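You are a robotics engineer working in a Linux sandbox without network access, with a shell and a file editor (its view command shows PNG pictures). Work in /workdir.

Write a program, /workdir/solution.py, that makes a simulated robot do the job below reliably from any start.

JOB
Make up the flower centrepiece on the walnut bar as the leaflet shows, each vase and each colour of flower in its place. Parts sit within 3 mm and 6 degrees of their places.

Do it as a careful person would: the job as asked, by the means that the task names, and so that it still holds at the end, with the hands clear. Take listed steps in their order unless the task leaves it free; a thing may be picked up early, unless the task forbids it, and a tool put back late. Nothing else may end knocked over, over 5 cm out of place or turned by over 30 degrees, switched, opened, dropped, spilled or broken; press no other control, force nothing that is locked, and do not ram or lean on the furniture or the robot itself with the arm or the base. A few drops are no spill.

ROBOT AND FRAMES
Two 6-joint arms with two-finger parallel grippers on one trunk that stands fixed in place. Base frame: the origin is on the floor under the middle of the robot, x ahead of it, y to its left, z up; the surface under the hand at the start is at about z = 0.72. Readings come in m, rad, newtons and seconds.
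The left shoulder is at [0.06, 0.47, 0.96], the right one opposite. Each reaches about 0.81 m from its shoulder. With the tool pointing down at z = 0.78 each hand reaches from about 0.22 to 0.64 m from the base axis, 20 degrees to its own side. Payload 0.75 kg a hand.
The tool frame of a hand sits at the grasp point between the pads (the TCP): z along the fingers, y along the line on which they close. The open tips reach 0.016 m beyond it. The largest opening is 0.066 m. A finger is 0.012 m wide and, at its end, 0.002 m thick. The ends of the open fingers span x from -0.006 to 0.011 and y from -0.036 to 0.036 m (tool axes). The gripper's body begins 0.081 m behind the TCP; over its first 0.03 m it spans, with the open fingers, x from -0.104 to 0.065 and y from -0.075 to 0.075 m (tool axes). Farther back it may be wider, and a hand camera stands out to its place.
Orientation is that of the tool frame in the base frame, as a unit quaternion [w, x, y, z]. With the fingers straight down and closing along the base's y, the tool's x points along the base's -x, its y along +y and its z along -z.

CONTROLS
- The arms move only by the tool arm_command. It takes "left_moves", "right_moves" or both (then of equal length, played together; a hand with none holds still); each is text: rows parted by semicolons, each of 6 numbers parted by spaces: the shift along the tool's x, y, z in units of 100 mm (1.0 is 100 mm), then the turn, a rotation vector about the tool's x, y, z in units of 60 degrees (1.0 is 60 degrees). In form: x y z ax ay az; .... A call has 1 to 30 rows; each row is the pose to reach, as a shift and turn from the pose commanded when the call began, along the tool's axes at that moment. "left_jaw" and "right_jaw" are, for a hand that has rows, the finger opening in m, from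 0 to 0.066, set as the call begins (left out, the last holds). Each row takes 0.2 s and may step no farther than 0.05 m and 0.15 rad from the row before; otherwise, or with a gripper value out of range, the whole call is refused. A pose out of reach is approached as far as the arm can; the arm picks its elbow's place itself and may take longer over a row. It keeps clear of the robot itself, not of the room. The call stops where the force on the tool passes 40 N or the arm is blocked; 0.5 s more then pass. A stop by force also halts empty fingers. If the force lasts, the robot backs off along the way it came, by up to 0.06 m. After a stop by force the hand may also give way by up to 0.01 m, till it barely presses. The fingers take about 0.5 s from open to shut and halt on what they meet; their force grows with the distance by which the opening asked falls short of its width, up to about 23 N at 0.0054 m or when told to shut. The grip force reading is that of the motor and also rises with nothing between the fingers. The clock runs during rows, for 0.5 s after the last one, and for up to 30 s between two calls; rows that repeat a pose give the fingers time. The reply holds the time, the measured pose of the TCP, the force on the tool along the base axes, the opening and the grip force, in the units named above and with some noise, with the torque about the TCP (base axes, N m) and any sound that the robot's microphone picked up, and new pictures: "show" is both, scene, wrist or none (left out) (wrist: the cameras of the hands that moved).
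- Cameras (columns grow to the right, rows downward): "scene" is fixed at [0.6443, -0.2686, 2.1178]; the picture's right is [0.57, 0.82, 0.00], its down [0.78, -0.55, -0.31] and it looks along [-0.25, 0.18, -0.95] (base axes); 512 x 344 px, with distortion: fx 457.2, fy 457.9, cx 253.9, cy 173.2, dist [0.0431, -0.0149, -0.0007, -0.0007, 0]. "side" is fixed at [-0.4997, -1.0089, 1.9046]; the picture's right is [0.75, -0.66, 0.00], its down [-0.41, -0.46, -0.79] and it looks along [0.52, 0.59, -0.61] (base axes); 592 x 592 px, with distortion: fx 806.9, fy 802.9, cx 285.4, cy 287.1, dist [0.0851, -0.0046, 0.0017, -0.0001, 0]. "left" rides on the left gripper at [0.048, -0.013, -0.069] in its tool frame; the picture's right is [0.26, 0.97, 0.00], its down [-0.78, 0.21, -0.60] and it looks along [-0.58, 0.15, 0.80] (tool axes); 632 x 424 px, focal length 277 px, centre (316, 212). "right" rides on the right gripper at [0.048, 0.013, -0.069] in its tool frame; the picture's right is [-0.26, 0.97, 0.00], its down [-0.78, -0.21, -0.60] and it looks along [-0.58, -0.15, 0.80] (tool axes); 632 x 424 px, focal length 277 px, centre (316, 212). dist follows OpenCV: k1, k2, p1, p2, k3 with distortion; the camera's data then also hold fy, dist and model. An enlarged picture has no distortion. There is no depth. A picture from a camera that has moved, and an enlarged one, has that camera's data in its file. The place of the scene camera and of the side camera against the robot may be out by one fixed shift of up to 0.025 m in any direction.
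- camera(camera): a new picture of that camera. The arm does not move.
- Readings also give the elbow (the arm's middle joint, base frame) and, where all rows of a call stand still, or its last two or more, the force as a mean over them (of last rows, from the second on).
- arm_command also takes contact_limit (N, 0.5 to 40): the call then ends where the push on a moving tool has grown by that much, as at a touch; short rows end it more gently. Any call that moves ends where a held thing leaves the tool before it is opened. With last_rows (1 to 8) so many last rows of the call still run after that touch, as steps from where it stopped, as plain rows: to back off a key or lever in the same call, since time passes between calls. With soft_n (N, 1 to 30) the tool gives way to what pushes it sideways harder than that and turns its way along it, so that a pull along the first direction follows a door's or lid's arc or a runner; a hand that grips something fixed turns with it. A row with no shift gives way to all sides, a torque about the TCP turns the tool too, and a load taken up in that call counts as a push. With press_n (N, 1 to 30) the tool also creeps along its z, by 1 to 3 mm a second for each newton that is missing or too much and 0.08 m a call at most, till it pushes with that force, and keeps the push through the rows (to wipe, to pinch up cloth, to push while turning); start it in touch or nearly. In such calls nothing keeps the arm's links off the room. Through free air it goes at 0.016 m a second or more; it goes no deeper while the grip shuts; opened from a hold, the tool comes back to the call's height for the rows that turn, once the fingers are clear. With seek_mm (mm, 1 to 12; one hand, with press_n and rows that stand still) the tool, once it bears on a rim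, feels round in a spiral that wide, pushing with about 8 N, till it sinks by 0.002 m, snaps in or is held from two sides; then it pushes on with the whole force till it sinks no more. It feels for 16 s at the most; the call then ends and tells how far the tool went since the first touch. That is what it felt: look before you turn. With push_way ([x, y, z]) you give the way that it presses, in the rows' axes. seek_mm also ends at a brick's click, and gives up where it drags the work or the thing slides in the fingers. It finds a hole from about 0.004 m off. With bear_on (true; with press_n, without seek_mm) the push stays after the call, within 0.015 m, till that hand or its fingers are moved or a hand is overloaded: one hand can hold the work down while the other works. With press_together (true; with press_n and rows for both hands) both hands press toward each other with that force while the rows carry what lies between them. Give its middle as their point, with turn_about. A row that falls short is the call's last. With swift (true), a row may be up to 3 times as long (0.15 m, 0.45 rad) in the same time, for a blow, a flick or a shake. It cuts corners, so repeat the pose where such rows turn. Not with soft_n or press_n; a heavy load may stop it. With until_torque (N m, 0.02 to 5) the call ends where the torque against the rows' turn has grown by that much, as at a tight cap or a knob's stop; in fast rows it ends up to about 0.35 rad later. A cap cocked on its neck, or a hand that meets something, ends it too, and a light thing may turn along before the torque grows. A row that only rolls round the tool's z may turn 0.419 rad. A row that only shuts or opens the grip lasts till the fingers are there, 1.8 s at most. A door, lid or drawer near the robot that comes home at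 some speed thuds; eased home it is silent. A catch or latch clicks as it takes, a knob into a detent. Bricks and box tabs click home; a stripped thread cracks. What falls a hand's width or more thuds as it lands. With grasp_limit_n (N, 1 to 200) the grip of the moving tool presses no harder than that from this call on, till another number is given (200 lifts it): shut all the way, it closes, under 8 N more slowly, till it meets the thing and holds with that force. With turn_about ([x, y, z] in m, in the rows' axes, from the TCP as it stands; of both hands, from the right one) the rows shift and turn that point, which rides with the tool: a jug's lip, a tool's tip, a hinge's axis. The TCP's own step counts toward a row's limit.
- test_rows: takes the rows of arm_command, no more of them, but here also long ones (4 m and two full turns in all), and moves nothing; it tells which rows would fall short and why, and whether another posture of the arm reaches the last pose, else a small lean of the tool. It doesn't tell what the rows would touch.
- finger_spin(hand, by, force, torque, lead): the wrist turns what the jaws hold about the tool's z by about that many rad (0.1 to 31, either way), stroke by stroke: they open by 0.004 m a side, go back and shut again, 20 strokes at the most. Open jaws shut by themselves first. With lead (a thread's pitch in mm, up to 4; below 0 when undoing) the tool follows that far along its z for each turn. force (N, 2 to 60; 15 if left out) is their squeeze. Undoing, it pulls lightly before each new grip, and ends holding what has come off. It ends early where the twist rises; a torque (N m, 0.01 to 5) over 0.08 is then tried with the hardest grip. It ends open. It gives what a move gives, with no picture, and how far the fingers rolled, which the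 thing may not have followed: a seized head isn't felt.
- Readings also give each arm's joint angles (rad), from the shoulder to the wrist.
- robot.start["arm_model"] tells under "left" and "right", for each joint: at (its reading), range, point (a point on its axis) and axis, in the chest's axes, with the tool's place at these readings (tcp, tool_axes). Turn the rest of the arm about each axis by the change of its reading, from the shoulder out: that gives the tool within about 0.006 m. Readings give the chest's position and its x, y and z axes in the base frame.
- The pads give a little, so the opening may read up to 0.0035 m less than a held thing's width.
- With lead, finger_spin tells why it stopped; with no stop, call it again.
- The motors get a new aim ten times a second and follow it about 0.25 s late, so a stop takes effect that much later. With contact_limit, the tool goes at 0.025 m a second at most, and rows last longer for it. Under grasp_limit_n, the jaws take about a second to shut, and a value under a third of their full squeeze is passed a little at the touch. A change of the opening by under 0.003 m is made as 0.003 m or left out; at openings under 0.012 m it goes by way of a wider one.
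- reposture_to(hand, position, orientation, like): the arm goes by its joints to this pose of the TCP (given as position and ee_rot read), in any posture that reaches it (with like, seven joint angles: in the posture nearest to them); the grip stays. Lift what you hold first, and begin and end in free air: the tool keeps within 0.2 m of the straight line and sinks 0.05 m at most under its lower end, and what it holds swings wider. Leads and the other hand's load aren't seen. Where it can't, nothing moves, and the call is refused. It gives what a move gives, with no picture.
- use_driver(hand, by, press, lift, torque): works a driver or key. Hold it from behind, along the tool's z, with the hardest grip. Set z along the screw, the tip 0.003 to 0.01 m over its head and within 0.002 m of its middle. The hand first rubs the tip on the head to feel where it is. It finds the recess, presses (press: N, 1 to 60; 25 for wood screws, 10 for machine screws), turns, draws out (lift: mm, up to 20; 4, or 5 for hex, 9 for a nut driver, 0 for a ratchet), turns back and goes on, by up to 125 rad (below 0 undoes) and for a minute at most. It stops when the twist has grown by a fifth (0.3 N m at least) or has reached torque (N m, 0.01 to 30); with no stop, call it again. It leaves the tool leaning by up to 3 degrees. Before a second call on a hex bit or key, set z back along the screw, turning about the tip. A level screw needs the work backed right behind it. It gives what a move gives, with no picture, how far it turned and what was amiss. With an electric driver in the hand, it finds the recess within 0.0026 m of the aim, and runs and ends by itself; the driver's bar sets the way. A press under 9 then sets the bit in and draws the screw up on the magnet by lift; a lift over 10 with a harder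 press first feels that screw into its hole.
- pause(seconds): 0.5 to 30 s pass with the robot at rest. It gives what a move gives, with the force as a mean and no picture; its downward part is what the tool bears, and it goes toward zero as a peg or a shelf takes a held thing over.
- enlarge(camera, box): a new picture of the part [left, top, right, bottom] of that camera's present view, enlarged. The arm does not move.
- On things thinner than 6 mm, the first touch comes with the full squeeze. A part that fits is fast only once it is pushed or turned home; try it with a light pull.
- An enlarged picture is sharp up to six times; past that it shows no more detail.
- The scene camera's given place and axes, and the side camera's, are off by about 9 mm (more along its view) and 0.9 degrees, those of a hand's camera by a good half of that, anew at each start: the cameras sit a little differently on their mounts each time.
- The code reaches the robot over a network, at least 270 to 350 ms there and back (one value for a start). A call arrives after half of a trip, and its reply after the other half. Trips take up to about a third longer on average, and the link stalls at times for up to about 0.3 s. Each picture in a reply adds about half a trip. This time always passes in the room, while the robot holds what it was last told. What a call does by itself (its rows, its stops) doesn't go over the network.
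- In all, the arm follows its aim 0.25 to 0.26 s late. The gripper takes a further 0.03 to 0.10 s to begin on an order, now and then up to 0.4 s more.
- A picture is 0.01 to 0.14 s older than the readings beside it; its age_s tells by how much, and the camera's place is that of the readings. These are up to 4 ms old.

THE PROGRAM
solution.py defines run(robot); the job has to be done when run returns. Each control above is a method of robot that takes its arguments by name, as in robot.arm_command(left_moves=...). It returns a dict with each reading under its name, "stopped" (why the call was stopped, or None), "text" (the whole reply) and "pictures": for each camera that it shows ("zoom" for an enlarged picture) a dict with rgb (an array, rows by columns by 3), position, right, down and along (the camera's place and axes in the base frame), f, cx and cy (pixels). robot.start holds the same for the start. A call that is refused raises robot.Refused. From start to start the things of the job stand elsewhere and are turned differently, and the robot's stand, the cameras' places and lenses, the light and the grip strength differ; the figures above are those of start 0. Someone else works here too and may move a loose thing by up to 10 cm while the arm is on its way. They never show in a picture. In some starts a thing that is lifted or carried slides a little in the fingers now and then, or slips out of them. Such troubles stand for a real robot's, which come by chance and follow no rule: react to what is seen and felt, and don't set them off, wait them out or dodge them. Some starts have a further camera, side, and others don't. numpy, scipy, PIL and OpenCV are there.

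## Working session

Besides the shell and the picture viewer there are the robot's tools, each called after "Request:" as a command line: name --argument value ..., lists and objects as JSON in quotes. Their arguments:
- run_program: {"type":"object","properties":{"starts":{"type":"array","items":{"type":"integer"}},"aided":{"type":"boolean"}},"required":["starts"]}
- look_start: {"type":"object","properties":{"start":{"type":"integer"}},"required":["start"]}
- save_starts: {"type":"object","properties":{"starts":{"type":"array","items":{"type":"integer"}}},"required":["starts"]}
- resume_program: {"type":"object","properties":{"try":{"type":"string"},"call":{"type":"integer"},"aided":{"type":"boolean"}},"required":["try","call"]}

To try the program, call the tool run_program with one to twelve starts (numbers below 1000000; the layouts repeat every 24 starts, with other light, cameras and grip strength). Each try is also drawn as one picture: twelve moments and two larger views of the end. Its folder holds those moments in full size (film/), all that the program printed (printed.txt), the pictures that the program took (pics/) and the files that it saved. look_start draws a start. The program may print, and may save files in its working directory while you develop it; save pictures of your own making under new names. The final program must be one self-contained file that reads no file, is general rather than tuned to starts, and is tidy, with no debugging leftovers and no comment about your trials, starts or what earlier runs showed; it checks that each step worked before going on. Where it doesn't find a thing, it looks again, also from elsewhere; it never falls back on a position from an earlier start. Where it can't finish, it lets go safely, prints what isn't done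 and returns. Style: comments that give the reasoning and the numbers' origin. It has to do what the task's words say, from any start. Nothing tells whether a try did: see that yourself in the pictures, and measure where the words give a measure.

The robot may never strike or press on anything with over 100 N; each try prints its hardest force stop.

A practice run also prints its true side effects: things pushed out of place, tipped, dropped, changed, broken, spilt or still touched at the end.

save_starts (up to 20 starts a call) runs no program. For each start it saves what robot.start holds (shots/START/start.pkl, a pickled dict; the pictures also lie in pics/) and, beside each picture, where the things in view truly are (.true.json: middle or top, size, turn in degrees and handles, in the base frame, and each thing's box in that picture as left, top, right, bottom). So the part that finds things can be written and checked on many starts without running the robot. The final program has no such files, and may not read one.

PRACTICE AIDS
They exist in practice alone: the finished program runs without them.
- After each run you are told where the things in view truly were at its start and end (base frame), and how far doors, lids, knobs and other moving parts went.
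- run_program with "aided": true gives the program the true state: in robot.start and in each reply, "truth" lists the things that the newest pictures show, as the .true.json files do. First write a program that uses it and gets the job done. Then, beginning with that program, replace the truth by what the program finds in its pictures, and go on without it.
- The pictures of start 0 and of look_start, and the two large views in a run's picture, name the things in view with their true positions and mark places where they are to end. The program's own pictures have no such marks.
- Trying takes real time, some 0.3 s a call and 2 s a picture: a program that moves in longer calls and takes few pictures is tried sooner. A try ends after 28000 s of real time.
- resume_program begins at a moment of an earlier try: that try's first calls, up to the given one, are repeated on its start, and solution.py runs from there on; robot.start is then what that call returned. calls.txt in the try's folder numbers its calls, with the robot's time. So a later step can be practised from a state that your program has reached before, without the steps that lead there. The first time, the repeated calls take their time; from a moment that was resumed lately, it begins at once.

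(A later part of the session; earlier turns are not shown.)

```bash
cd /workdir; ls; wc -l src/*; cat build.py; cat ex/dry.py
```

```text
build.py
dev.py
ex
harness.py
mont.py
ov.pkl
pics
runs
shots
solution.py
src
src_025
src_027
start0
stats.py
v
    88 src/a_head.py
   276 src/b_arm.py
   212 src/c_view.py
   110 src/d_things.py
   201 src/e_parts.py
    98 src/f_calib.py
   227 src/g_survey.py
   155 src/h_plan.py
   209 src/i_table.py
   393 src/j_skills.py
   480 src/k_job.py
  2449 total
import glob,sys,re
src=''.join(open(f).read() for f in sorted(glob.glob('/workdir/src/[a-y]_*.py')))
mode=sys.argv[1] if len(sys.argv)>1 else 'dev'
if mode=='final':
    src=''.join(l for l in src.splitlines(True) if not l.rstrip().endswith('#DBG'))
else:
    if len(sys.argv)>2: src+=open(sys.argv[2]).read()
    src+=open('/workdir/harness.py').read()
compile(src,'solution.py','exec')
open('/workdir/solution.py','w').write(src); print(len(src.splitlines()),'lines')
"""planner + travel dry run on saved overviews (no robot)"""
import sys; sys.path.insert(0,'/workdir')
import dev,numpy as np,pickle,glob,cv2,time,os,traceback
S=dev.code(); V=int(os.environ.get('V',0)); N=[]
def note(*a):
    N.append(a)
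    if V: print(*[round(x,3) if isinstance(x,float) else x for x in a])
S.note=note
class R: Refused=KeyError
def send(s,aims,jaw=None,**k):
    if jaw is not None: s.jaw=s.width=jaw
def follow(s,path,free=True,jaw=None):
    S.apart=min(S.apart,S.clearance(s,np.array(path),s.width,S.arm_solids(S.J.other(s)),floor=0).min())
    s.joints=path[-1]-s.calibration[:6]; S.rows+=len(path); send(s,0,jaw)
S.Arm.follow=follow; S.Arm.send=send; S.Arm.look=lambda *a:None; S.rows=0
S.Job.locate=lambda *a:None
def cg(s,arm,socket=None):
    p=arm.carried()
    if p.kind=='tealight' and p.sunk: p.foot=s.seat(p.kind,socket).foot; arm.hold(p)
S.Job.check_grip=cg
_close=S.Job.close_on
def close_on(s,part,grasp,heading):
    a=grasp.arm; a.set_jaw=lambda w,**k:setattr(a,'width',w or grasp.thickness); _close(s,part,grasp,heading); del a.set_jaw
S.Job.close_on=close_on
def judge(s,p,v,t):
    g=s.seat(p.kind,p.place); p.foot,p.axis,p.seated=g.foot,S.unit(S.UP+2*(g.axis-S.UP)),True; return True
S.Job.judge=judge
def layout(n):
    fs=[f for f in sorted(glob.glob('/workdir/runs/*/ov.pkl')) if int(f.split('start')[1].split('/')[0])%24==n]
    if not fs: return None
    d,b,cal,_=pickle.load(open(fs[-1],'rb')); v=S.View.__new__(S.View); v.__dict__=d; v.smooth=cv2.GaussianBlur(v.rgb.astype(np.float32),(0,0),.7)
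    r=R(); r.start=dev.log(fs[-1].split('/')[-2])[0][2]; J=S.J=S.Job(r); S.apart=1; S.Job.find_bar=lambda s:None
    for a,c in zip(J.arms,cal): a.calibration=c; a.joints=a.parked()-c[:6]; a.settle_at=lambda q:None
    J.camera.look=lambda *a:None; J.camera.calibrate=lambda b:None; J.camera.overview=lambda *a:v; J.find_bar=lambda:None
    S.spot_bar=lambda *a:S.Bar(*b); S.Calibration.from_above=S.Calibration.settle=lambda s:s.first_guess; S.Calibration.add=lambda s,*a:None; J.hidden_from=lambda *a:None
    J.prepare(); J.survey=lambda:J.park(*J.arms); return J
if __name__=='__main__':
  for n in map(int,sys.argv[1:]):
    S.rows=0; J=layout(n); t=time.time(); out=[]
    if J is None: continue
    S.MOST_SETBACKS=2; J.align=lambda *a:None; sj=S.Arm.set_jaw; S.Arm.set_jaw=lambda a,w:setattr(a,'width',w or .012); N.clear(); J.draw_bar_near(); S.Arm.set_jaw=sj; out+=[str(a) for a in N if a[0].startswith('NB')]
    while J.to_do():
        step=J.to_do()[0]; N.clear(); ok=True
        try: J.persist(lambda:J.fill(step),lambda:step not in J.to_do())
        except S.Setback: ok=False
        sb=['{%s}'%a[1] for a in N if a[0]=='SETBACK']
        if not ok:
            out.append('\n   %s%d FAIL %s'%(step[0][:2],step[2],sb[0]))
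            p=[a.held for a in J.arms if a.held] or [p for p in J.parts if (p.kind,p.colour,p.place)==(step[0],step[1],None)]
            for a in J.arms: a.held=None; a.joints=a.parked()-a.calibration[:6]
            if not p: break
            p=p[0]; p.place=step[2]; judge(J,p,0,0); J.set_bar(J.bar); continue
        pl=[a for a in N if a[0]=='=== plan']; ins=[a for a in N if a[0]=='insert'][-1]; worst=min(a[3] for a in N if a[0]=='way')
        g=J.arms[ins[3]=='right'].grasp.name
        out.append('%s%d:%s%s%d%s%s%s%s'%(step[0][:2],step[2],'>'*sum(a[0]=='stood' for a in N)+'h'*sum(a[0]=='hand over' for a in N),ins[3][0].upper(),10*pl[-1][7],'-'*bool(ins[4]<0),'s'*bool(step[0]=='flower' and g[1]<.1),'!'*bool(worst<-.003),''.join(sb)))
    N.clear(); J.park(*J.arms); J.review(5,("flower","tealight")); out.append(str([(a[1][0],round(a[2],2),a[3],a[4].round().tolist()) for a in N if a[0]=='watch'])+' apart %.3f'%S.apart)
    print(n,J.bar.place.round(2),'%ds %d rows'%(time.time()-t,S.rows),' '.join(out),flush=True)
```

```bash
cd /workdir; cat src/a_head.py src/b_arm.py src/c_view.py
```

```text
"""Make up the flower centrepiece on the walnut bar.

The leaflet's steps, in order: three tall vases, four short vases, three candle cups, three
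tealights, then the red, the yellow and the white flowers.

The sockets leave half a millimetre of play, far less than the error of the arms' readings, so
the program first calibrates both arms and all cameras on the bar, whose shape is known.  Parts
are found by the scene camera, measured again by the hand that takes them, and watched from the
side by the other hand while they go in.  All lengths are in metres, all angles in radians.
"""
import collections
import copy
import itertools

import cv2
import numpy as np
from scipy.linalg import block_diag
from scipy.spatial.transform import Rotation

UP = np.array([0.0, 0.0, 1.0])
TABLE = 0.72  # the calibration ties the world frame to the table top at this height


class Setback(Exception):
    """A step did not work out; the job looks at the table again and makes a new plan."""


class Replan(Exception):
    """The held part does not lie in the fingers as the plan assumed."""


def unit(v):
    return v / np.maximum(np.linalg.norm(v, axis=-1, keepdims=True), 1e-12)


def norm(v):
    return np.linalg.norm(v, axis=-1)


def turn(axis, angle):
    """Rotation matrices about coordinate axis 0, 1 or 2, for one angle or an array of them."""
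    angle = np.asarray(angle, float)
    i, j = (axis + 1) % 3, (axis + 2) % 3
    m = np.zeros(angle.shape + (3, 3))
    m[..., axis, axis] = 1
    m[..., i, i] = m[..., j, j] = np.cos(angle)
    m[..., j, i] = np.sin(angle)
    m[..., i, j] = -m[..., j, i]
    return m


def from_rotvec(v):
    return cv2.Rodrigues(np.asarray(v, float))[0]


def to_rotvec(m):
    return Rotation.from_matrix(m).as_rotvec()


def frame_about(axis):
    """A right-handed frame whose z is the given axis; the identity for an upright one."""
    swing = np.cross(UP, axis)
    if norm(swing) < 1e-9:
        return np.eye(3) if axis[2] > 0 else turn(0, np.pi)
    return from_rotvec(unit(swing) * np.arctan2(norm(swing), axis[2]))


def angle_between(a, b):
    return np.arccos(np.clip(np.sum(unit(a) * unit(b), -1), -1, 1))


def tool_axes(heading, pitch):
    """Fingers down, then raised by pitch toward the heading; the hand's camera is underneath."""
    return turn(2, heading) @ turn(1, np.pi - np.asarray(pitch))


def bearing_of(v):
    return np.arctan2(v[..., 1], v[..., 0])


def grid(*axes):
    """All combinations of the given values, one to a row."""
    return np.stack(np.meshgrid(*axes, indexing="ij"), -1).reshape(-1, len(axes))


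def ring(count):
    a = (np.arange(count) + 0.3) * 2 * np.pi / count
    return np.stack([np.cos(a), np.sin(a), 0 * a], 1)


# ---------------------------------------------------------------------------------- the arms

# Link lengths as robot.start["arm_model"] gives them; the upper arm is cranked by 0.05955.
UPPER, CRANK = np.hypot(0.3, 0.05955), np.arctan2(0.05955, 0.3)
FOREARM, HAND = 0.3, 0.19974
# The joint ranges used: inside the arm's own, and away from the two singular postures
# (elbow stretched at CRANK, wrist straight at 0), where the controller would swing.
JOINT_LOW = np.array([-2.0, -1.5, 0.42, -2.9, 0.18, -2.9])
JOINT_HIGH = np.array([2.0, 1.17, 2.95, 2.9, 2.08, 2.9])
# No joint is ever aimed beyond these, which lie just inside the ranges of the arm's model.
JOINT_ENDS = np.array([[-3.03, -1.8, 0.25, -3.03, -1.8, -3.03], [3.03, 1.21, 3.09, 3.03, 2.18, 3.03]])
# A soft joint comes to rest off its aim: it sags under the weight beyond it, and friction holds it
# anywhere within a band.  Fitted to the readings, each as a fixed part and a part per metre of lever.
SAG = np.array([[0, 0.0006, 0.0041, 0, 0, 0], [0, 0.0347, 0.016, 0.1035, 0.0735, 0]])
HALF_BAND = np.array([[0.0049, 0.0026, 0, 0.0027, 0.0016, 0.0059], [0, 0.0193, 0.026, 0, 0.0317, 0]])
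JAW_MAX = 0.066
# Spread expected of: six joint zeros, the shoulder's place, the camera's place and its aim.
CALIBRATION_SPREAD = np.array([0.012] * 3 + [0.05] * 3 + [0.004] * 3 + [0.006] * 3 + [0.01] * 3)


def links(q):
    """Elbow, wrist and TCP (from the shoulder) and the tool's axes, for one or many postures."""
    waist = turn(2, q[..., 0])
    elbow = (waist @ turn(1, q[..., 1] + CRANK))[..., 2] * UPPER
    forearm = waist @ turn(1, q[..., 1] + q[..., 2])
    wrist = elbow + forearm[..., 2] * FOREARM
    axes = forearm @ turn(2, q[..., 3]) @ turn(1, q[..., 4]) @ turn(2, q[..., 5])
    return elbow, wrist, wrist + axes[..., 2] * HAND, axes


def reach_to(wrist):
    """The first three joints that put the wrist there, elbow up; stretched if it is too far."""
    out = np.hypot(wrist[..., 0], wrist[..., 1])
    cos = np.clip((np.sum(wrist ** 2, -1) - UPPER ** 2 - FOREARM ** 2) / (2 * UPPER * FOREARM), -1, 1)
    bend = np.arccos(cos)
    lean = np.arctan2(out, wrist[..., 2]) - np.arctan2(FOREARM * np.sin(bend), UPPER + FOREARM * cos)
    return np.stack([bearing_of(wrist), lean - CRANK, bend + CRANK], -1)


def levers(q):
    """The lever that the weight has on each joint in one posture."""
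    elbow, wrist, tcp, _ = links(q)
    hand = 0.45 * wrist + 0.55 * tcp
    out = turn(2, q[0])[:, 0]
    rolled = turn(2, q[0]) @ turn(1, q[1] + q[2]) @ turn(2, q[3])
    twist = np.cross(UP, hand - wrist) @ rolled
    return np.array([0, (elbow + wrist + hand) @ out / 2, (hand + 0.6 * wrist - 1.6 * elbow) @ out / 1.3,
                     twist[2], twist[1], 0])


class Arm:
    """One arm.  Poses and postures here are true ones: the readings plus the calibration."""

    def __init__(self, robot, side):
        self.robot, self.side = robot, side
        model = robot.start["arm_model"][side]
        self.mount = np.add(robot.start["chest position"], model["point"][1])
        self.out = 1 if side == "left" else -1  # the sign of y on this arm's side
        self.mirror = np.array([-self.out, 1, 1, -self.out, 1, -self.out], float)
        self.calibration = np.zeros(15)
        self.held = None  # the part in the fingers
        self.grasp = None  # how it lies there
        self.read(robot.start)
        self.jaw = JAW_MAX
        self.aim = self.joints.copy()  # the joint readings last commanded
        self.aim_known = False
        self.lead = np.zeros(6)  # where the aim lies in each joint's band: -1 to 1
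        self.trim = np.zeros((6, 2))  # what has been learned of each joint's sag and band
        self.doubt = np.tile(np.diag([0.004, 0.002]) ** 2, (6, 1, 1))  # and its covariance

    def read(self, reply):
        """Take in the readings.  The joint angles are coarse, so the pose reading refines them."""
        w, x, y, z = reply[self.side + "_ee_rot"]
        axes = Rotation.from_quat([x, y, z, w]).as_matrix()
        q = np.array(reply[self.side + "_joint angles"])[[0, 1, 3, 4, 5, 6]] * self.mirror
        _, _, tcp, turned = links(q + np.vstack([np.zeros(6), 1e-5 * np.eye(6)]))
        # Errors in units of the readings' steadiness: 0.1 mm, 0.7 mrad, and 0.6 mrad a joint.
        error = np.hstack([(tcp + self.mount - reply[self.side + "_position"]) / 1e-4,
                           to_rotvec(turned @ axes.T) / 7e-4])
        slope = (error[1:] - error[0]).T / 1e-5
        self.joints = q - np.linalg.solve(slope.T @ slope + np.eye(6) / 6e-4 ** 2, slope.T @ error[0])
        self.width = reply[self.side + "_grip_width"]

    @property
    def shoulder(self):
        return self.mount + self.calibration[6:9]

    @property
    def q(self):
        return self.joints + self.calibration[:6]

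    def pose(self, q=None):
        _, _, tcp, axes = links(self.q if q is None else q)
        return tcp + self.shoulder, axes

    def hold(self, part):
        """Note how the part lies in the fingers."""
        tcp, axes = self.pose()
        self.held, self.grasp.foot, self.grasp.axis = part, (part.foot - tcp) @ axes, part.axis @ axes

    def carried(self):
        """The held part, brought up to date with the hand's pose."""
        tcp, axes = self.pose()
        self.held.foot, self.held.axis = tcp + axes @ self.grasp.foot, axes @ self.grasp.axis
        return self.held

    def solve(self, tcp, axes):
        """The posture for a pose (or for arrays of poses), with the wrist bent the usual way."""
        first = reach_to(tcp - axes[..., 2] * HAND - self.shoulder)
        m = np.swapaxes(turn(2, first[..., 0]) @ turn(1, first[..., 1] + first[..., 2]), -1, -2) @ axes
        last = [np.arctan2(m[..., 1, 2], m[..., 0, 2]), np.arccos(np.clip(m[..., 2, 2], -1, 1)),
                np.arctan2(m[..., 2, 1], -m[..., 2, 0])]
        return np.concatenate([first, np.stack(last, -1)], -1)

    def room(self, q):
        """How far the posture is inside the ranges used; below zero it is not to be taken."""
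        q = q - self.calibration[:6]
        return np.minimum(q - JOINT_LOW, JOINT_HIGH - q).min(-1)

    def settle_at(self, q):
        """Go to a posture by the one absolute command, after which the aim is known exactly."""
        self.aim = q - self.calibration[:6]
        _, _, tcp, axes = links(self.aim)
        x, y, z, w = Rotation.from_matrix(axes).as_quat()
        self.read(self.robot.reposture_to(
            hand=self.side, position=(tcp + self.mount).tolist(), orientation=[w, x, y, z],
            like=np.insert(self.aim * self.mirror, 2, 0.0).tolist()))
        self.lead, self.aim_known = np.zeros(6), True

    def send(self, aims, jaw=None, **options):
        """Command joint readings, one to a row; steps too long for a row are split."""
        rows = [self.aim]
        for aim in np.clip(aims, *JOINT_ENDS):
            _, _, tcp, axes = links(np.array([rows[-1], aim]))
            count = int(max(norm(tcp[1] - tcp[0]) / 0.042, norm(to_rotvec(axes[0].T @ axes[1])) / 0.125,
                            abs(aim - rows[-1]).max() / 0.2)) + 1
            rows += list(np.linspace(rows[-1], aim, count + 1)[1:])
        if jaw is not None:
            self.jaw = float(np.clip(jaw, 0, JAW_MAX))
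            options[self.side + "_jaw"] = self.jaw
        for first in range(1, len(rows), 30):
            _, _, tcp, axes = links(np.array(rows[first - 1:first + 30]))
            moves = np.hstack([(tcp[1:] - tcp[0]) @ axes[0] / 0.1,
                               to_rotvec(axes[0].T @ axes[1:]) / (np.pi / 3)])
            options[self.side + "_moves"] = ";".join(" ".join("%.6f" % v for v in row) for row in moves)
            reply = self.robot.arm_command(**options)
            self.read(reply)
            self.aim = rows[min(first + 29, len(rows) - 1)]
            if reply["stopped"] or "out of reach" in reply["text"]:
                note("STOP", self.side, reply["text"].splitlines()[-1])  #DBG
                # A stop makes the measured pose the commanded one; a row that fell short leaves
                # the aim where the arm was last able to go.
                self.lead, self.aim_known = np.zeros(6), False
                self.aim = self.joints - (0 if reply["stopped"] else self.give(self.q))
                raise Setback("the %s arm stopped: %s" % (self.side, reply["stopped"] or "out of reach"))
        return reply

    def give(self, q):
        """By how much the readings will differ from the aim in this posture, with the present lead."""
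        lever = levers(q)
        band = HALF_BAND[0] + HALF_BAND[1] * abs(lever) + self.trim[:, 1]
        return SAG[0] + SAG[1] * lever + self.trim[:, 0] - self.lead * band

    def follow(self, path, free=True, **options):
        """Follow postures.  A joint that has to move is led by its friction; one that has not is
        aimed at the middle of its band, where nothing shakes it loose."""
        start = last = self.q
        self.lead, aims = np.zeros(6), []
        for q in path:
            moves = abs(q - last) > 0.0007
            self.lead = np.where(moves, np.sign(q - last), self.lead)
            last = np.where(moves, q, last)
            aims.append(q - self.calibration[:6] - self.give(q))
        reply = self.send(aims, **options)
        self.doubt += np.diag([0.0008, 0.0004]) ** 2 + np.diag([0.008, 0.002]) ** 2 * min(norm(last - start), 1)
        if free:  # nothing was touched, so the miss tells of the joints that moved (a Kalman step)
            seen = np.stack([abs(self.lead), -self.lead], 1)
            spread = np.einsum("jab,jb->ja", self.doubt, seen)
            gain = spread / (np.sum(spread * seen, 1, keepdims=True) + 0.0018 ** 2)
            self.trim += gain * np.clip(self.q - path[-1], -0.02, 0.02)[:, None]
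            self.trim = np.clip(self.trim, [-0.04, -0.003], [0.04, 0.004])
            self.trim[0, 0] = 0  # the waist's axis is upright
            self.doubt -= gain[:, :, None] * spread[:, None]
        return reply

    def line(self, tcp, axes, step):
        """Postures along the straight line from the present pose, slowing down at its end."""
        here, turned = self.pose()
        swing = to_rotvec(turned.T @ axes)
        count = int(max(norm(tcp - here), 0.2 * norm(swing)) / step) + 1
        share = np.r_[np.arange(1, count) / count, 1 - 0.3 / count, 1] if count > 1 else np.ones(1)
        path = self.solve(here + share[:, None] * (tcp - here),
                          turned @ Rotation.from_rotvec(share[:, None] * swing).as_matrix())
        if self.room(path[-1]) < -0.16 or abs(np.diff(np.vstack([self.q, path]), axis=0)).max() > 0.7:
            raise Setback("the %s arm cannot follow the line" % self.side)
        return list(path)

    def way_back(self, distance):
        """Postures from here on that draw the fingers back along their axis, as far as the arm can."""
        tcp, axes = self.pose()
        path = self.solve(tcp - np.outer(np.linspace(0, distance, 9)[1:], axes[:, 2]), np.broadcast_to(axes, (8, 3, 3)))
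        path = np.vstack([self.q, path])
        able = (self.room(path[1:]) > -0.2) & (abs(np.diff(path, axis=0)).max(1) < 0.7)
        return path[:1 + np.cumprod(able).sum()]

    def glide(self, tcp, axes, step=0.008, **options):
        return self.follow(self.line(tcp, axes, step), **options)

    def shifted(self, point, shifts, joints=(1, 1, 1)):
        """Postures that shift a point of the tool (given in its axes) a little, by the chosen ones
        of waist, shoulder and elbow alone.  Every joint moves in small jumps, so the fewer the better."""
        tcp, axes = self.pose(self.q + 1e-4 * np.eye(4, 6, -1))
        places = tcp + axes @ point
        slope = (places[1:] - places[0]).T / 1e-4 * joints
        steps = np.linalg.solve(slope.T @ slope + 0.0005 * np.eye(3), slope.T @ np.transpose(shifts)).T
        return list(self.q + np.pad(steps, ((0, 0), (0, 3))))

    def home_in(self, tcp, axes, within=0.001, point=np.zeros(3), tries=10):
        """Bring a point of the tool to where it lies at this pose; tells whether that worked.

        within is the miss allowed: one number, or three for outward, sideways and upward.
        """
        goal = tcp + axes @ point
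        for left in range(tries, -1, -1):
            here, turned = self.pose()
            miss = goal - here - turned @ point
            off = abs(miss @ turn(2, self.q[0])) > within
            aimed = norm(to_rotvec(turned.T @ axes)) < (0.016 if 2 * left > tries else 0.03)
            if left == 0 or aimed and not off.any():
                return not off.any()
            in_plane = off[0] | off[2]
            self.follow(self.shifted(point, [miss], (off[1], in_plane, in_plane)) if aimed else [self.solve(tcp, axes)])

    def look(self, point=None, size=None):
        """A picture from rest; enlarged to show that much around a point, if one is given."""
        if point is None:
            reply = self.robot.arm_command(**{self.side + "_moves": "0 0 0 0 0 0", "show": "wrist"})
            self.read(reply)
            self.view = View(reply["pictures"][self.side], self)
            return self.view
        self.read(self.robot.pause(seconds=0.5))
        self.view.joints = self.joints
        box = self.view.at(*self.view.placed(self.calibration)).box_around(point, size)
        return View(self.robot.enlarge(camera=self.side, box=box)["pictures"]["zoom"], self)

    def set_jaw(self, width, **options):
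        """Open or shut on the spot; four rows cover the fingers' delay and travel."""
        return self.send([self.aim] * 4, jaw=width, **options)

    def swing(self, start, goal, rise=0.0, count=24):
        """Postures for a long move: the wrist sweeps round the shoulder, with a hump of rise."""
        share = np.linspace(0, 1, count + 1)[1:]
        share = (share ** 2 * (3 - 2 * share))[:, None]
        path = start + share * (goal - start)
        _, wrist, _, _ = links(np.array([start, goal]))
        ends = np.stack([np.hypot(wrist[:, 0], wrist[:, 1]), wrist[:, 2]], 1)
        out, height = (ends[0] + share * (ends[1] - ends[0])).T
        height = height + rise * np.sqrt(np.sin(np.pi * share[:, 0]).clip(0))
        out = np.minimum(out, np.sqrt(np.maximum(max(0.595, norm(wrist).max()) ** 2 - height ** 2, 0.01)))
        path[:, :3] = reach_to(np.stack([out * np.cos(path[:, 0]), out * np.sin(path[:, 0]), height], 1))
        return path

    def raised(self, q, height):
        """Postures from q straight up to that height of the TCP, drawn in where the reach ends."""
        tcp, axes = self.pose(q)
        lifts = np.linspace(0, max(height - tcp[2], 0), int(max(height - tcp[2], 0) / 0.02) + 2)
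        wrist = tcp + lifts[:, None] * UP - axes[:, 2] * HAND - self.shoulder
        most = np.sqrt(max(0.598, norm(wrist[0])) ** 2 - wrist[:, 2] ** 2)
        wrist[:, :2] *= np.minimum(most / norm(wrist[:, :2]), 1)[:, None]
        return self.solve(wrist + axes[:, 2] * HAND + self.shoulder, np.broadcast_to(axes, (len(lifts), 3, 3)))

    def parked(self):
        """Folded beside the shoulder, out of the scene camera's way and the other arm's."""
        return self.solve(self.mount + [0.17, 0.02 * self.out, 0.14], tool_axes(0.1 * self.out, 0.1))


# --------------------------------------------------------------------- pictures and edge fits

# Which side of an edge is the lighter is judged mostly by blue, of which the olive stems have
# less than anything behind them, even the green block.
LIGHTER = np.array([0.15, 0.15, 0.95], np.float32)
NEAR, WIDE = (4, 3, 2, 2), (10, 6, 4, 3, 2, 2)  # reaches in pixels, for a fit that starts 1 mm or 3 mm off


def firm(spread):
    """The information matrix of unknowns with these spreads."""
    return np.diag(np.asarray(spread, float) ** -2)


class View:
    """A picture with its camera.  For a hand's camera, arm and joints tell where it was."""

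    firmness = firm([0.0007] * 3 + [0.002] * 3)  # how well its pose is known after the calibration

    def __init__(self, picture, arm=None):
        self.rgb = np.asarray(picture["rgb"])
        self.eye = np.array(picture["position"], float)
        u, _, vt = np.linalg.svd(np.array([picture["right"], picture["down"], picture["along"]]).T)
        self.axes = u @ vt
        self.focal = np.array([picture["f"], picture.get("fy", picture["f"])], float)
        self.centre = np.array([picture["cx"], picture["cy"]]) - 0.5  # pixel centres are whole
        self.lens = picture.get("dist")
        self.smooth = cv2.GaussianBlur(self.rgb.astype(np.float32), (0, 0), 0.7)
        self.arm = arm
        if arm:
            self.joints, self.width = arm.joints.copy(), arm.width
            _, _, tcp, axes = links(self.joints)
            self.on_tool = axes.T @ (self.eye - tcp - arm.mount), axes.T @ self.axes
            self.eye, self.axes = self.placed(arm.calibration)

    def placed(self, calibration):
        _, _, tcp, axes = links(self.joints + calibration[:6])
        eye = self.arm.mount + calibration[6:9] + tcp + axes @ (self.on_tool[0] + calibration[9:12])
        return eye, axes @ from_rotvec(calibration[12:]) @ self.on_tool[1]

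    def at(self, eye, axes):
        other = copy.copy(self)
        other.eye, other.axes = eye, axes
        return other

    def nudged(self, x):
        return self.at(self.eye + x[:3], from_rotvec(x[3:6]) @ self.axes)

    def project(self, points):
        d = (points - self.eye) @ self.axes
        p = d[..., :2] / np.maximum(d[..., 2:], 1e-3)
        if self.lens is not None:
            k1, k2, p1, p2 = self.lens[:4]
            r2 = np.minimum(np.sum(p ** 2, -1, keepdims=True), 2.0)
            p = p * (1 + k1 * r2 + k2 * r2 ** 2 + 2 * (p @ [p2, p1])[..., None]) + r2 * [p2, p1]
        return p * self.focal + self.centre

    def inside(self, pixels, border=3):
        return np.all((pixels > border) & (pixels < np.array(self.rgb.shape[1::-1]) - 1 - border), -1)

    def scale(self, point):
        """Pixels to a metre at that point."""
        return self.focal[0] / max((point - self.eye) @ self.axes[:, 2], 0.03)

    def box_around(self, point, size):
        """The part of the picture that shows a ball of that size; at most six times enlarged."""
        whole = np.array(self.rgb.shape[1::-1])
        half = whole / 2 * np.clip(size * self.scale(point) / whole[1], 1 / 6, 1)
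        middle = np.clip(self.project(point), half, whole - half)
        return np.round(np.r_[middle - half, middle + half]).astype(int).tolist()

    def plan(self, xs, ys, z, image=None):
        """The picture as seen from above on the level z; rows run along xs, columns along ys."""
        pixels = self.project(grid(xs, ys, [z])).reshape(len(xs), len(ys), 2)
        return sample(self.smooth if image is None else image, pixels), self.inside(pixels, 1)


def sample(image, pixels):
    """Interpolated values at an array of pixels of any shape."""
    flat = pixels.reshape(-1, 2).astype(np.float32)
    padded = np.vstack([flat, np.zeros((-len(flat) % 1024, 2), np.float32)]).reshape(-1, 1024, 2)
    values = cv2.remap(image, padded, None, cv2.INTER_LINEAR, borderMode=cv2.BORDER_REPLICATE)
    return values.reshape((-1,) + image.shape[2:])[:len(flat)].reshape(pixels.shape[:-1] + image.shape[2:])


class Outline:
    """Points on a thing's edges.  At each: the edge's direction, the way out of the thing,
    whether the picture gets lighter (+1) or darker (-1) that way or either (0), and whether
    the edge faces the camera."""

    def __init__(self, pieces):
        columns = zip(*[(p, np.broadcast_to(t, p.shape), np.broadcast_to(o, p.shape),
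                         np.broadcast_to(s, len(p)), np.broadcast_to(f, len(p))) for p, t, o, s, f in pieces])
        self.points, self.along, self.out, self.step, self.facing = map(np.concatenate, columns)

    def in_picture(self, view):
        pixels = view.project(self.points)
        across = unit((view.project(self.points + 1e-4 * self.along) - pixels)[:, ::-1] * [1, -1])
        outward = np.sum((view.project(self.points + 1e-4 * self.out) - pixels) * across, 1)
        return pixels, across * np.where(outward < 0, -1, 1)[:, None]


def find_edges(view, pixels, across, step, reach):
    """The best colour edge within reach pixels of each point, and whether there is one."""
    s = np.arange(-reach - 1.5, reach + 1.51, 0.5)
    line = pixels[:, None] + across[:, None] * s[:, None]
    side = across[:, None, ::-1] * [1, -1]
    profile = np.mean([sample(view.smooth, line + k * side) for k in (-1.5, 0, 1.5)], 0)
    change = profile[:, 2:] - profile[:, :-2]
    strength = norm(change) * (step[:, None] * (change @ LIGHTER) >= 0)
    left, middle, right = strength[:, :-2], strength[:, 1:-1], strength[:, 2:]
    s = s[2:-2]
    score = np.sqrt(middle) * (middle > left) * (middle >= right) * np.exp(-0.5 * (s / reach) ** 2)
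    best = (np.arange(len(pixels)), score.argmax(1))
    a, b, c = left[best], middle[best], right[best]
    shift = s[best[1]] + np.clip(0.25 * (a - c) / np.minimum(a - 2 * b + c, -1e-6), -0.5, 0.5)
    return pixels + across * shift[:, None], (score[best] > 0) & (b > 2.5)  # grain stays below 2.5


class Sight:
    """One thing in one picture, as a function of the unknowns with the given indices.

    model(x) gives the view and the thing; hidden(points) tells which points are covered.
    """

    def __init__(self, model, unknowns, hidden=None):
        self.model, self.unknowns, self.hidden = model, list(unknowns), hidden
        self.seen = None

    def match(self, x, reach):
        view, thing = self.model(x)
        outline = thing.outline(view.eye)
        pixels, across = outline.in_picture(view)
        if self.seen is None or self.hidden is None:
            self.seen = ~self.hidden(outline.points) if self.hidden else np.ones(len(pixels), bool)
        self.shown = self.seen & outline.facing & view.inside(pixels)
        edges, found = find_edges(view, pixels, across, outline.step, reach)
        self.used = self.shown & found
        self.edges, self.across = edges[self.used], across[self.used]

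    def misses(self, x):
        view, thing = self.model(x)
        return np.sum((view.project(thing.outline(view.eye).points[self.used]) - self.edges) * self.across, 1)

    def agreement(self, x):
        """How many of the points in sight have an edge within a pixel, and how many there are."""
        return int(np.sum(abs(self.misses(x)) < 1.0)), int(self.shown.sum())


def fit(sights, prior, reaches, start=0.0):
    """Pull outlines onto the pictures' edges, which are sought within each of the reaches in turn
    (robust Gauss-Newton; prior is the information matrix of the unknowns, about zero).

    Neighbouring points share their errors, so each counts as if good to only one pixel.
    Returns the unknowns and their information matrix.
    """
    x = np.zeros(len(prior)) + start
    for reach in reaches:
        linear = []
        for sight in sights:
            if reach:
                sight.match(x, reach)
            miss = sight.misses(x)
            slope = np.zeros((len(miss), len(x)))
            for i in sight.unknowns:
                slope[:, i] = (sight.misses(x + 1e-5 * (np.arange(len(x)) == i)) - miss) / 1e-5
            linear.append((miss, slope))
        miss, slope = map(np.concatenate, zip(*linear))
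        step = np.zeros(len(x))
        for softness in (0.5, 0.35, 0.25, 0.25):
            weight = 1 / (1 + ((miss + slope @ step) / (softness * (reach or 2))) ** 2)
            information = slope.T @ (slope * weight[:, None]) + prior
            step = -np.linalg.solve(information, slope.T @ (weight * miss) + prior @ x)
        x += step
    return x, information


def fit_near_or_far(sights, prior):
    """Fit to the nearest edges, which cannot stray, and if few agree, also to those farther off.

    Returns how many points agreed and were shown, the unknowns, and their information matrix.
    """
    fits = []
    for reaches in (NEAR, WIDE):
        x, information = fit(sights, prior, reaches)
        fits.append((*np.sum([sight.agreement(x) for sight in sights], 0), x, information))
        if fits[-1][0] > 0.9 * fits[-1][1]:
            break
    return max(fits, key=lambda f: f[0])


def edge_directions(view, blur):
    """At each pixel the direction of the edge there, of length 1 at a clear edge and 0 where there
    is none: first with its angle doubled, so that light on dark is the same as dark on light, then
    pointing to the lighter side."""
    picture = np.log(cv2.GaussianBlur(view.smooth, (0, 0), blur) + 20)
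    gx, gy = (cv2.Sobel(picture, cv2.CV_32F, *order) / 8 for order in ((1, 0), (0, 1)))
    size = np.sum(gx ** 2 + gy ** 2, -1) + (0.015 / blur) ** 2
    return np.dstack([np.sum(gx ** 2 - gy ** 2, -1) / size, np.sum(2 * gx * gy, -1) / size,
                      gx @ LIGHTER / np.sqrt(size), gy @ LIGHTER / np.sqrt(size)])


def edge_scores(view, directions, outline, keep, shifts):
    """For each shift of an outline, how many of the points to keep lie along an edge."""
    keep = keep & outline.facing
    if not keep.any():
        return np.zeros(len(shifts))
    (x, y), step = outline.in_picture(view)[1][keep].T, outline.step[keep]
    wanted = np.stack([(x ** 2 - y ** 2) * (step == 0), 2 * x * y * (step == 0), x * step, y * step], 1)
    pixels = view.project(outline.points[keep] + shifts[:, None])
    return np.sum(np.sum(sample(directions, pixels) * wanted, -1) * view.inside(pixels), 1)
```

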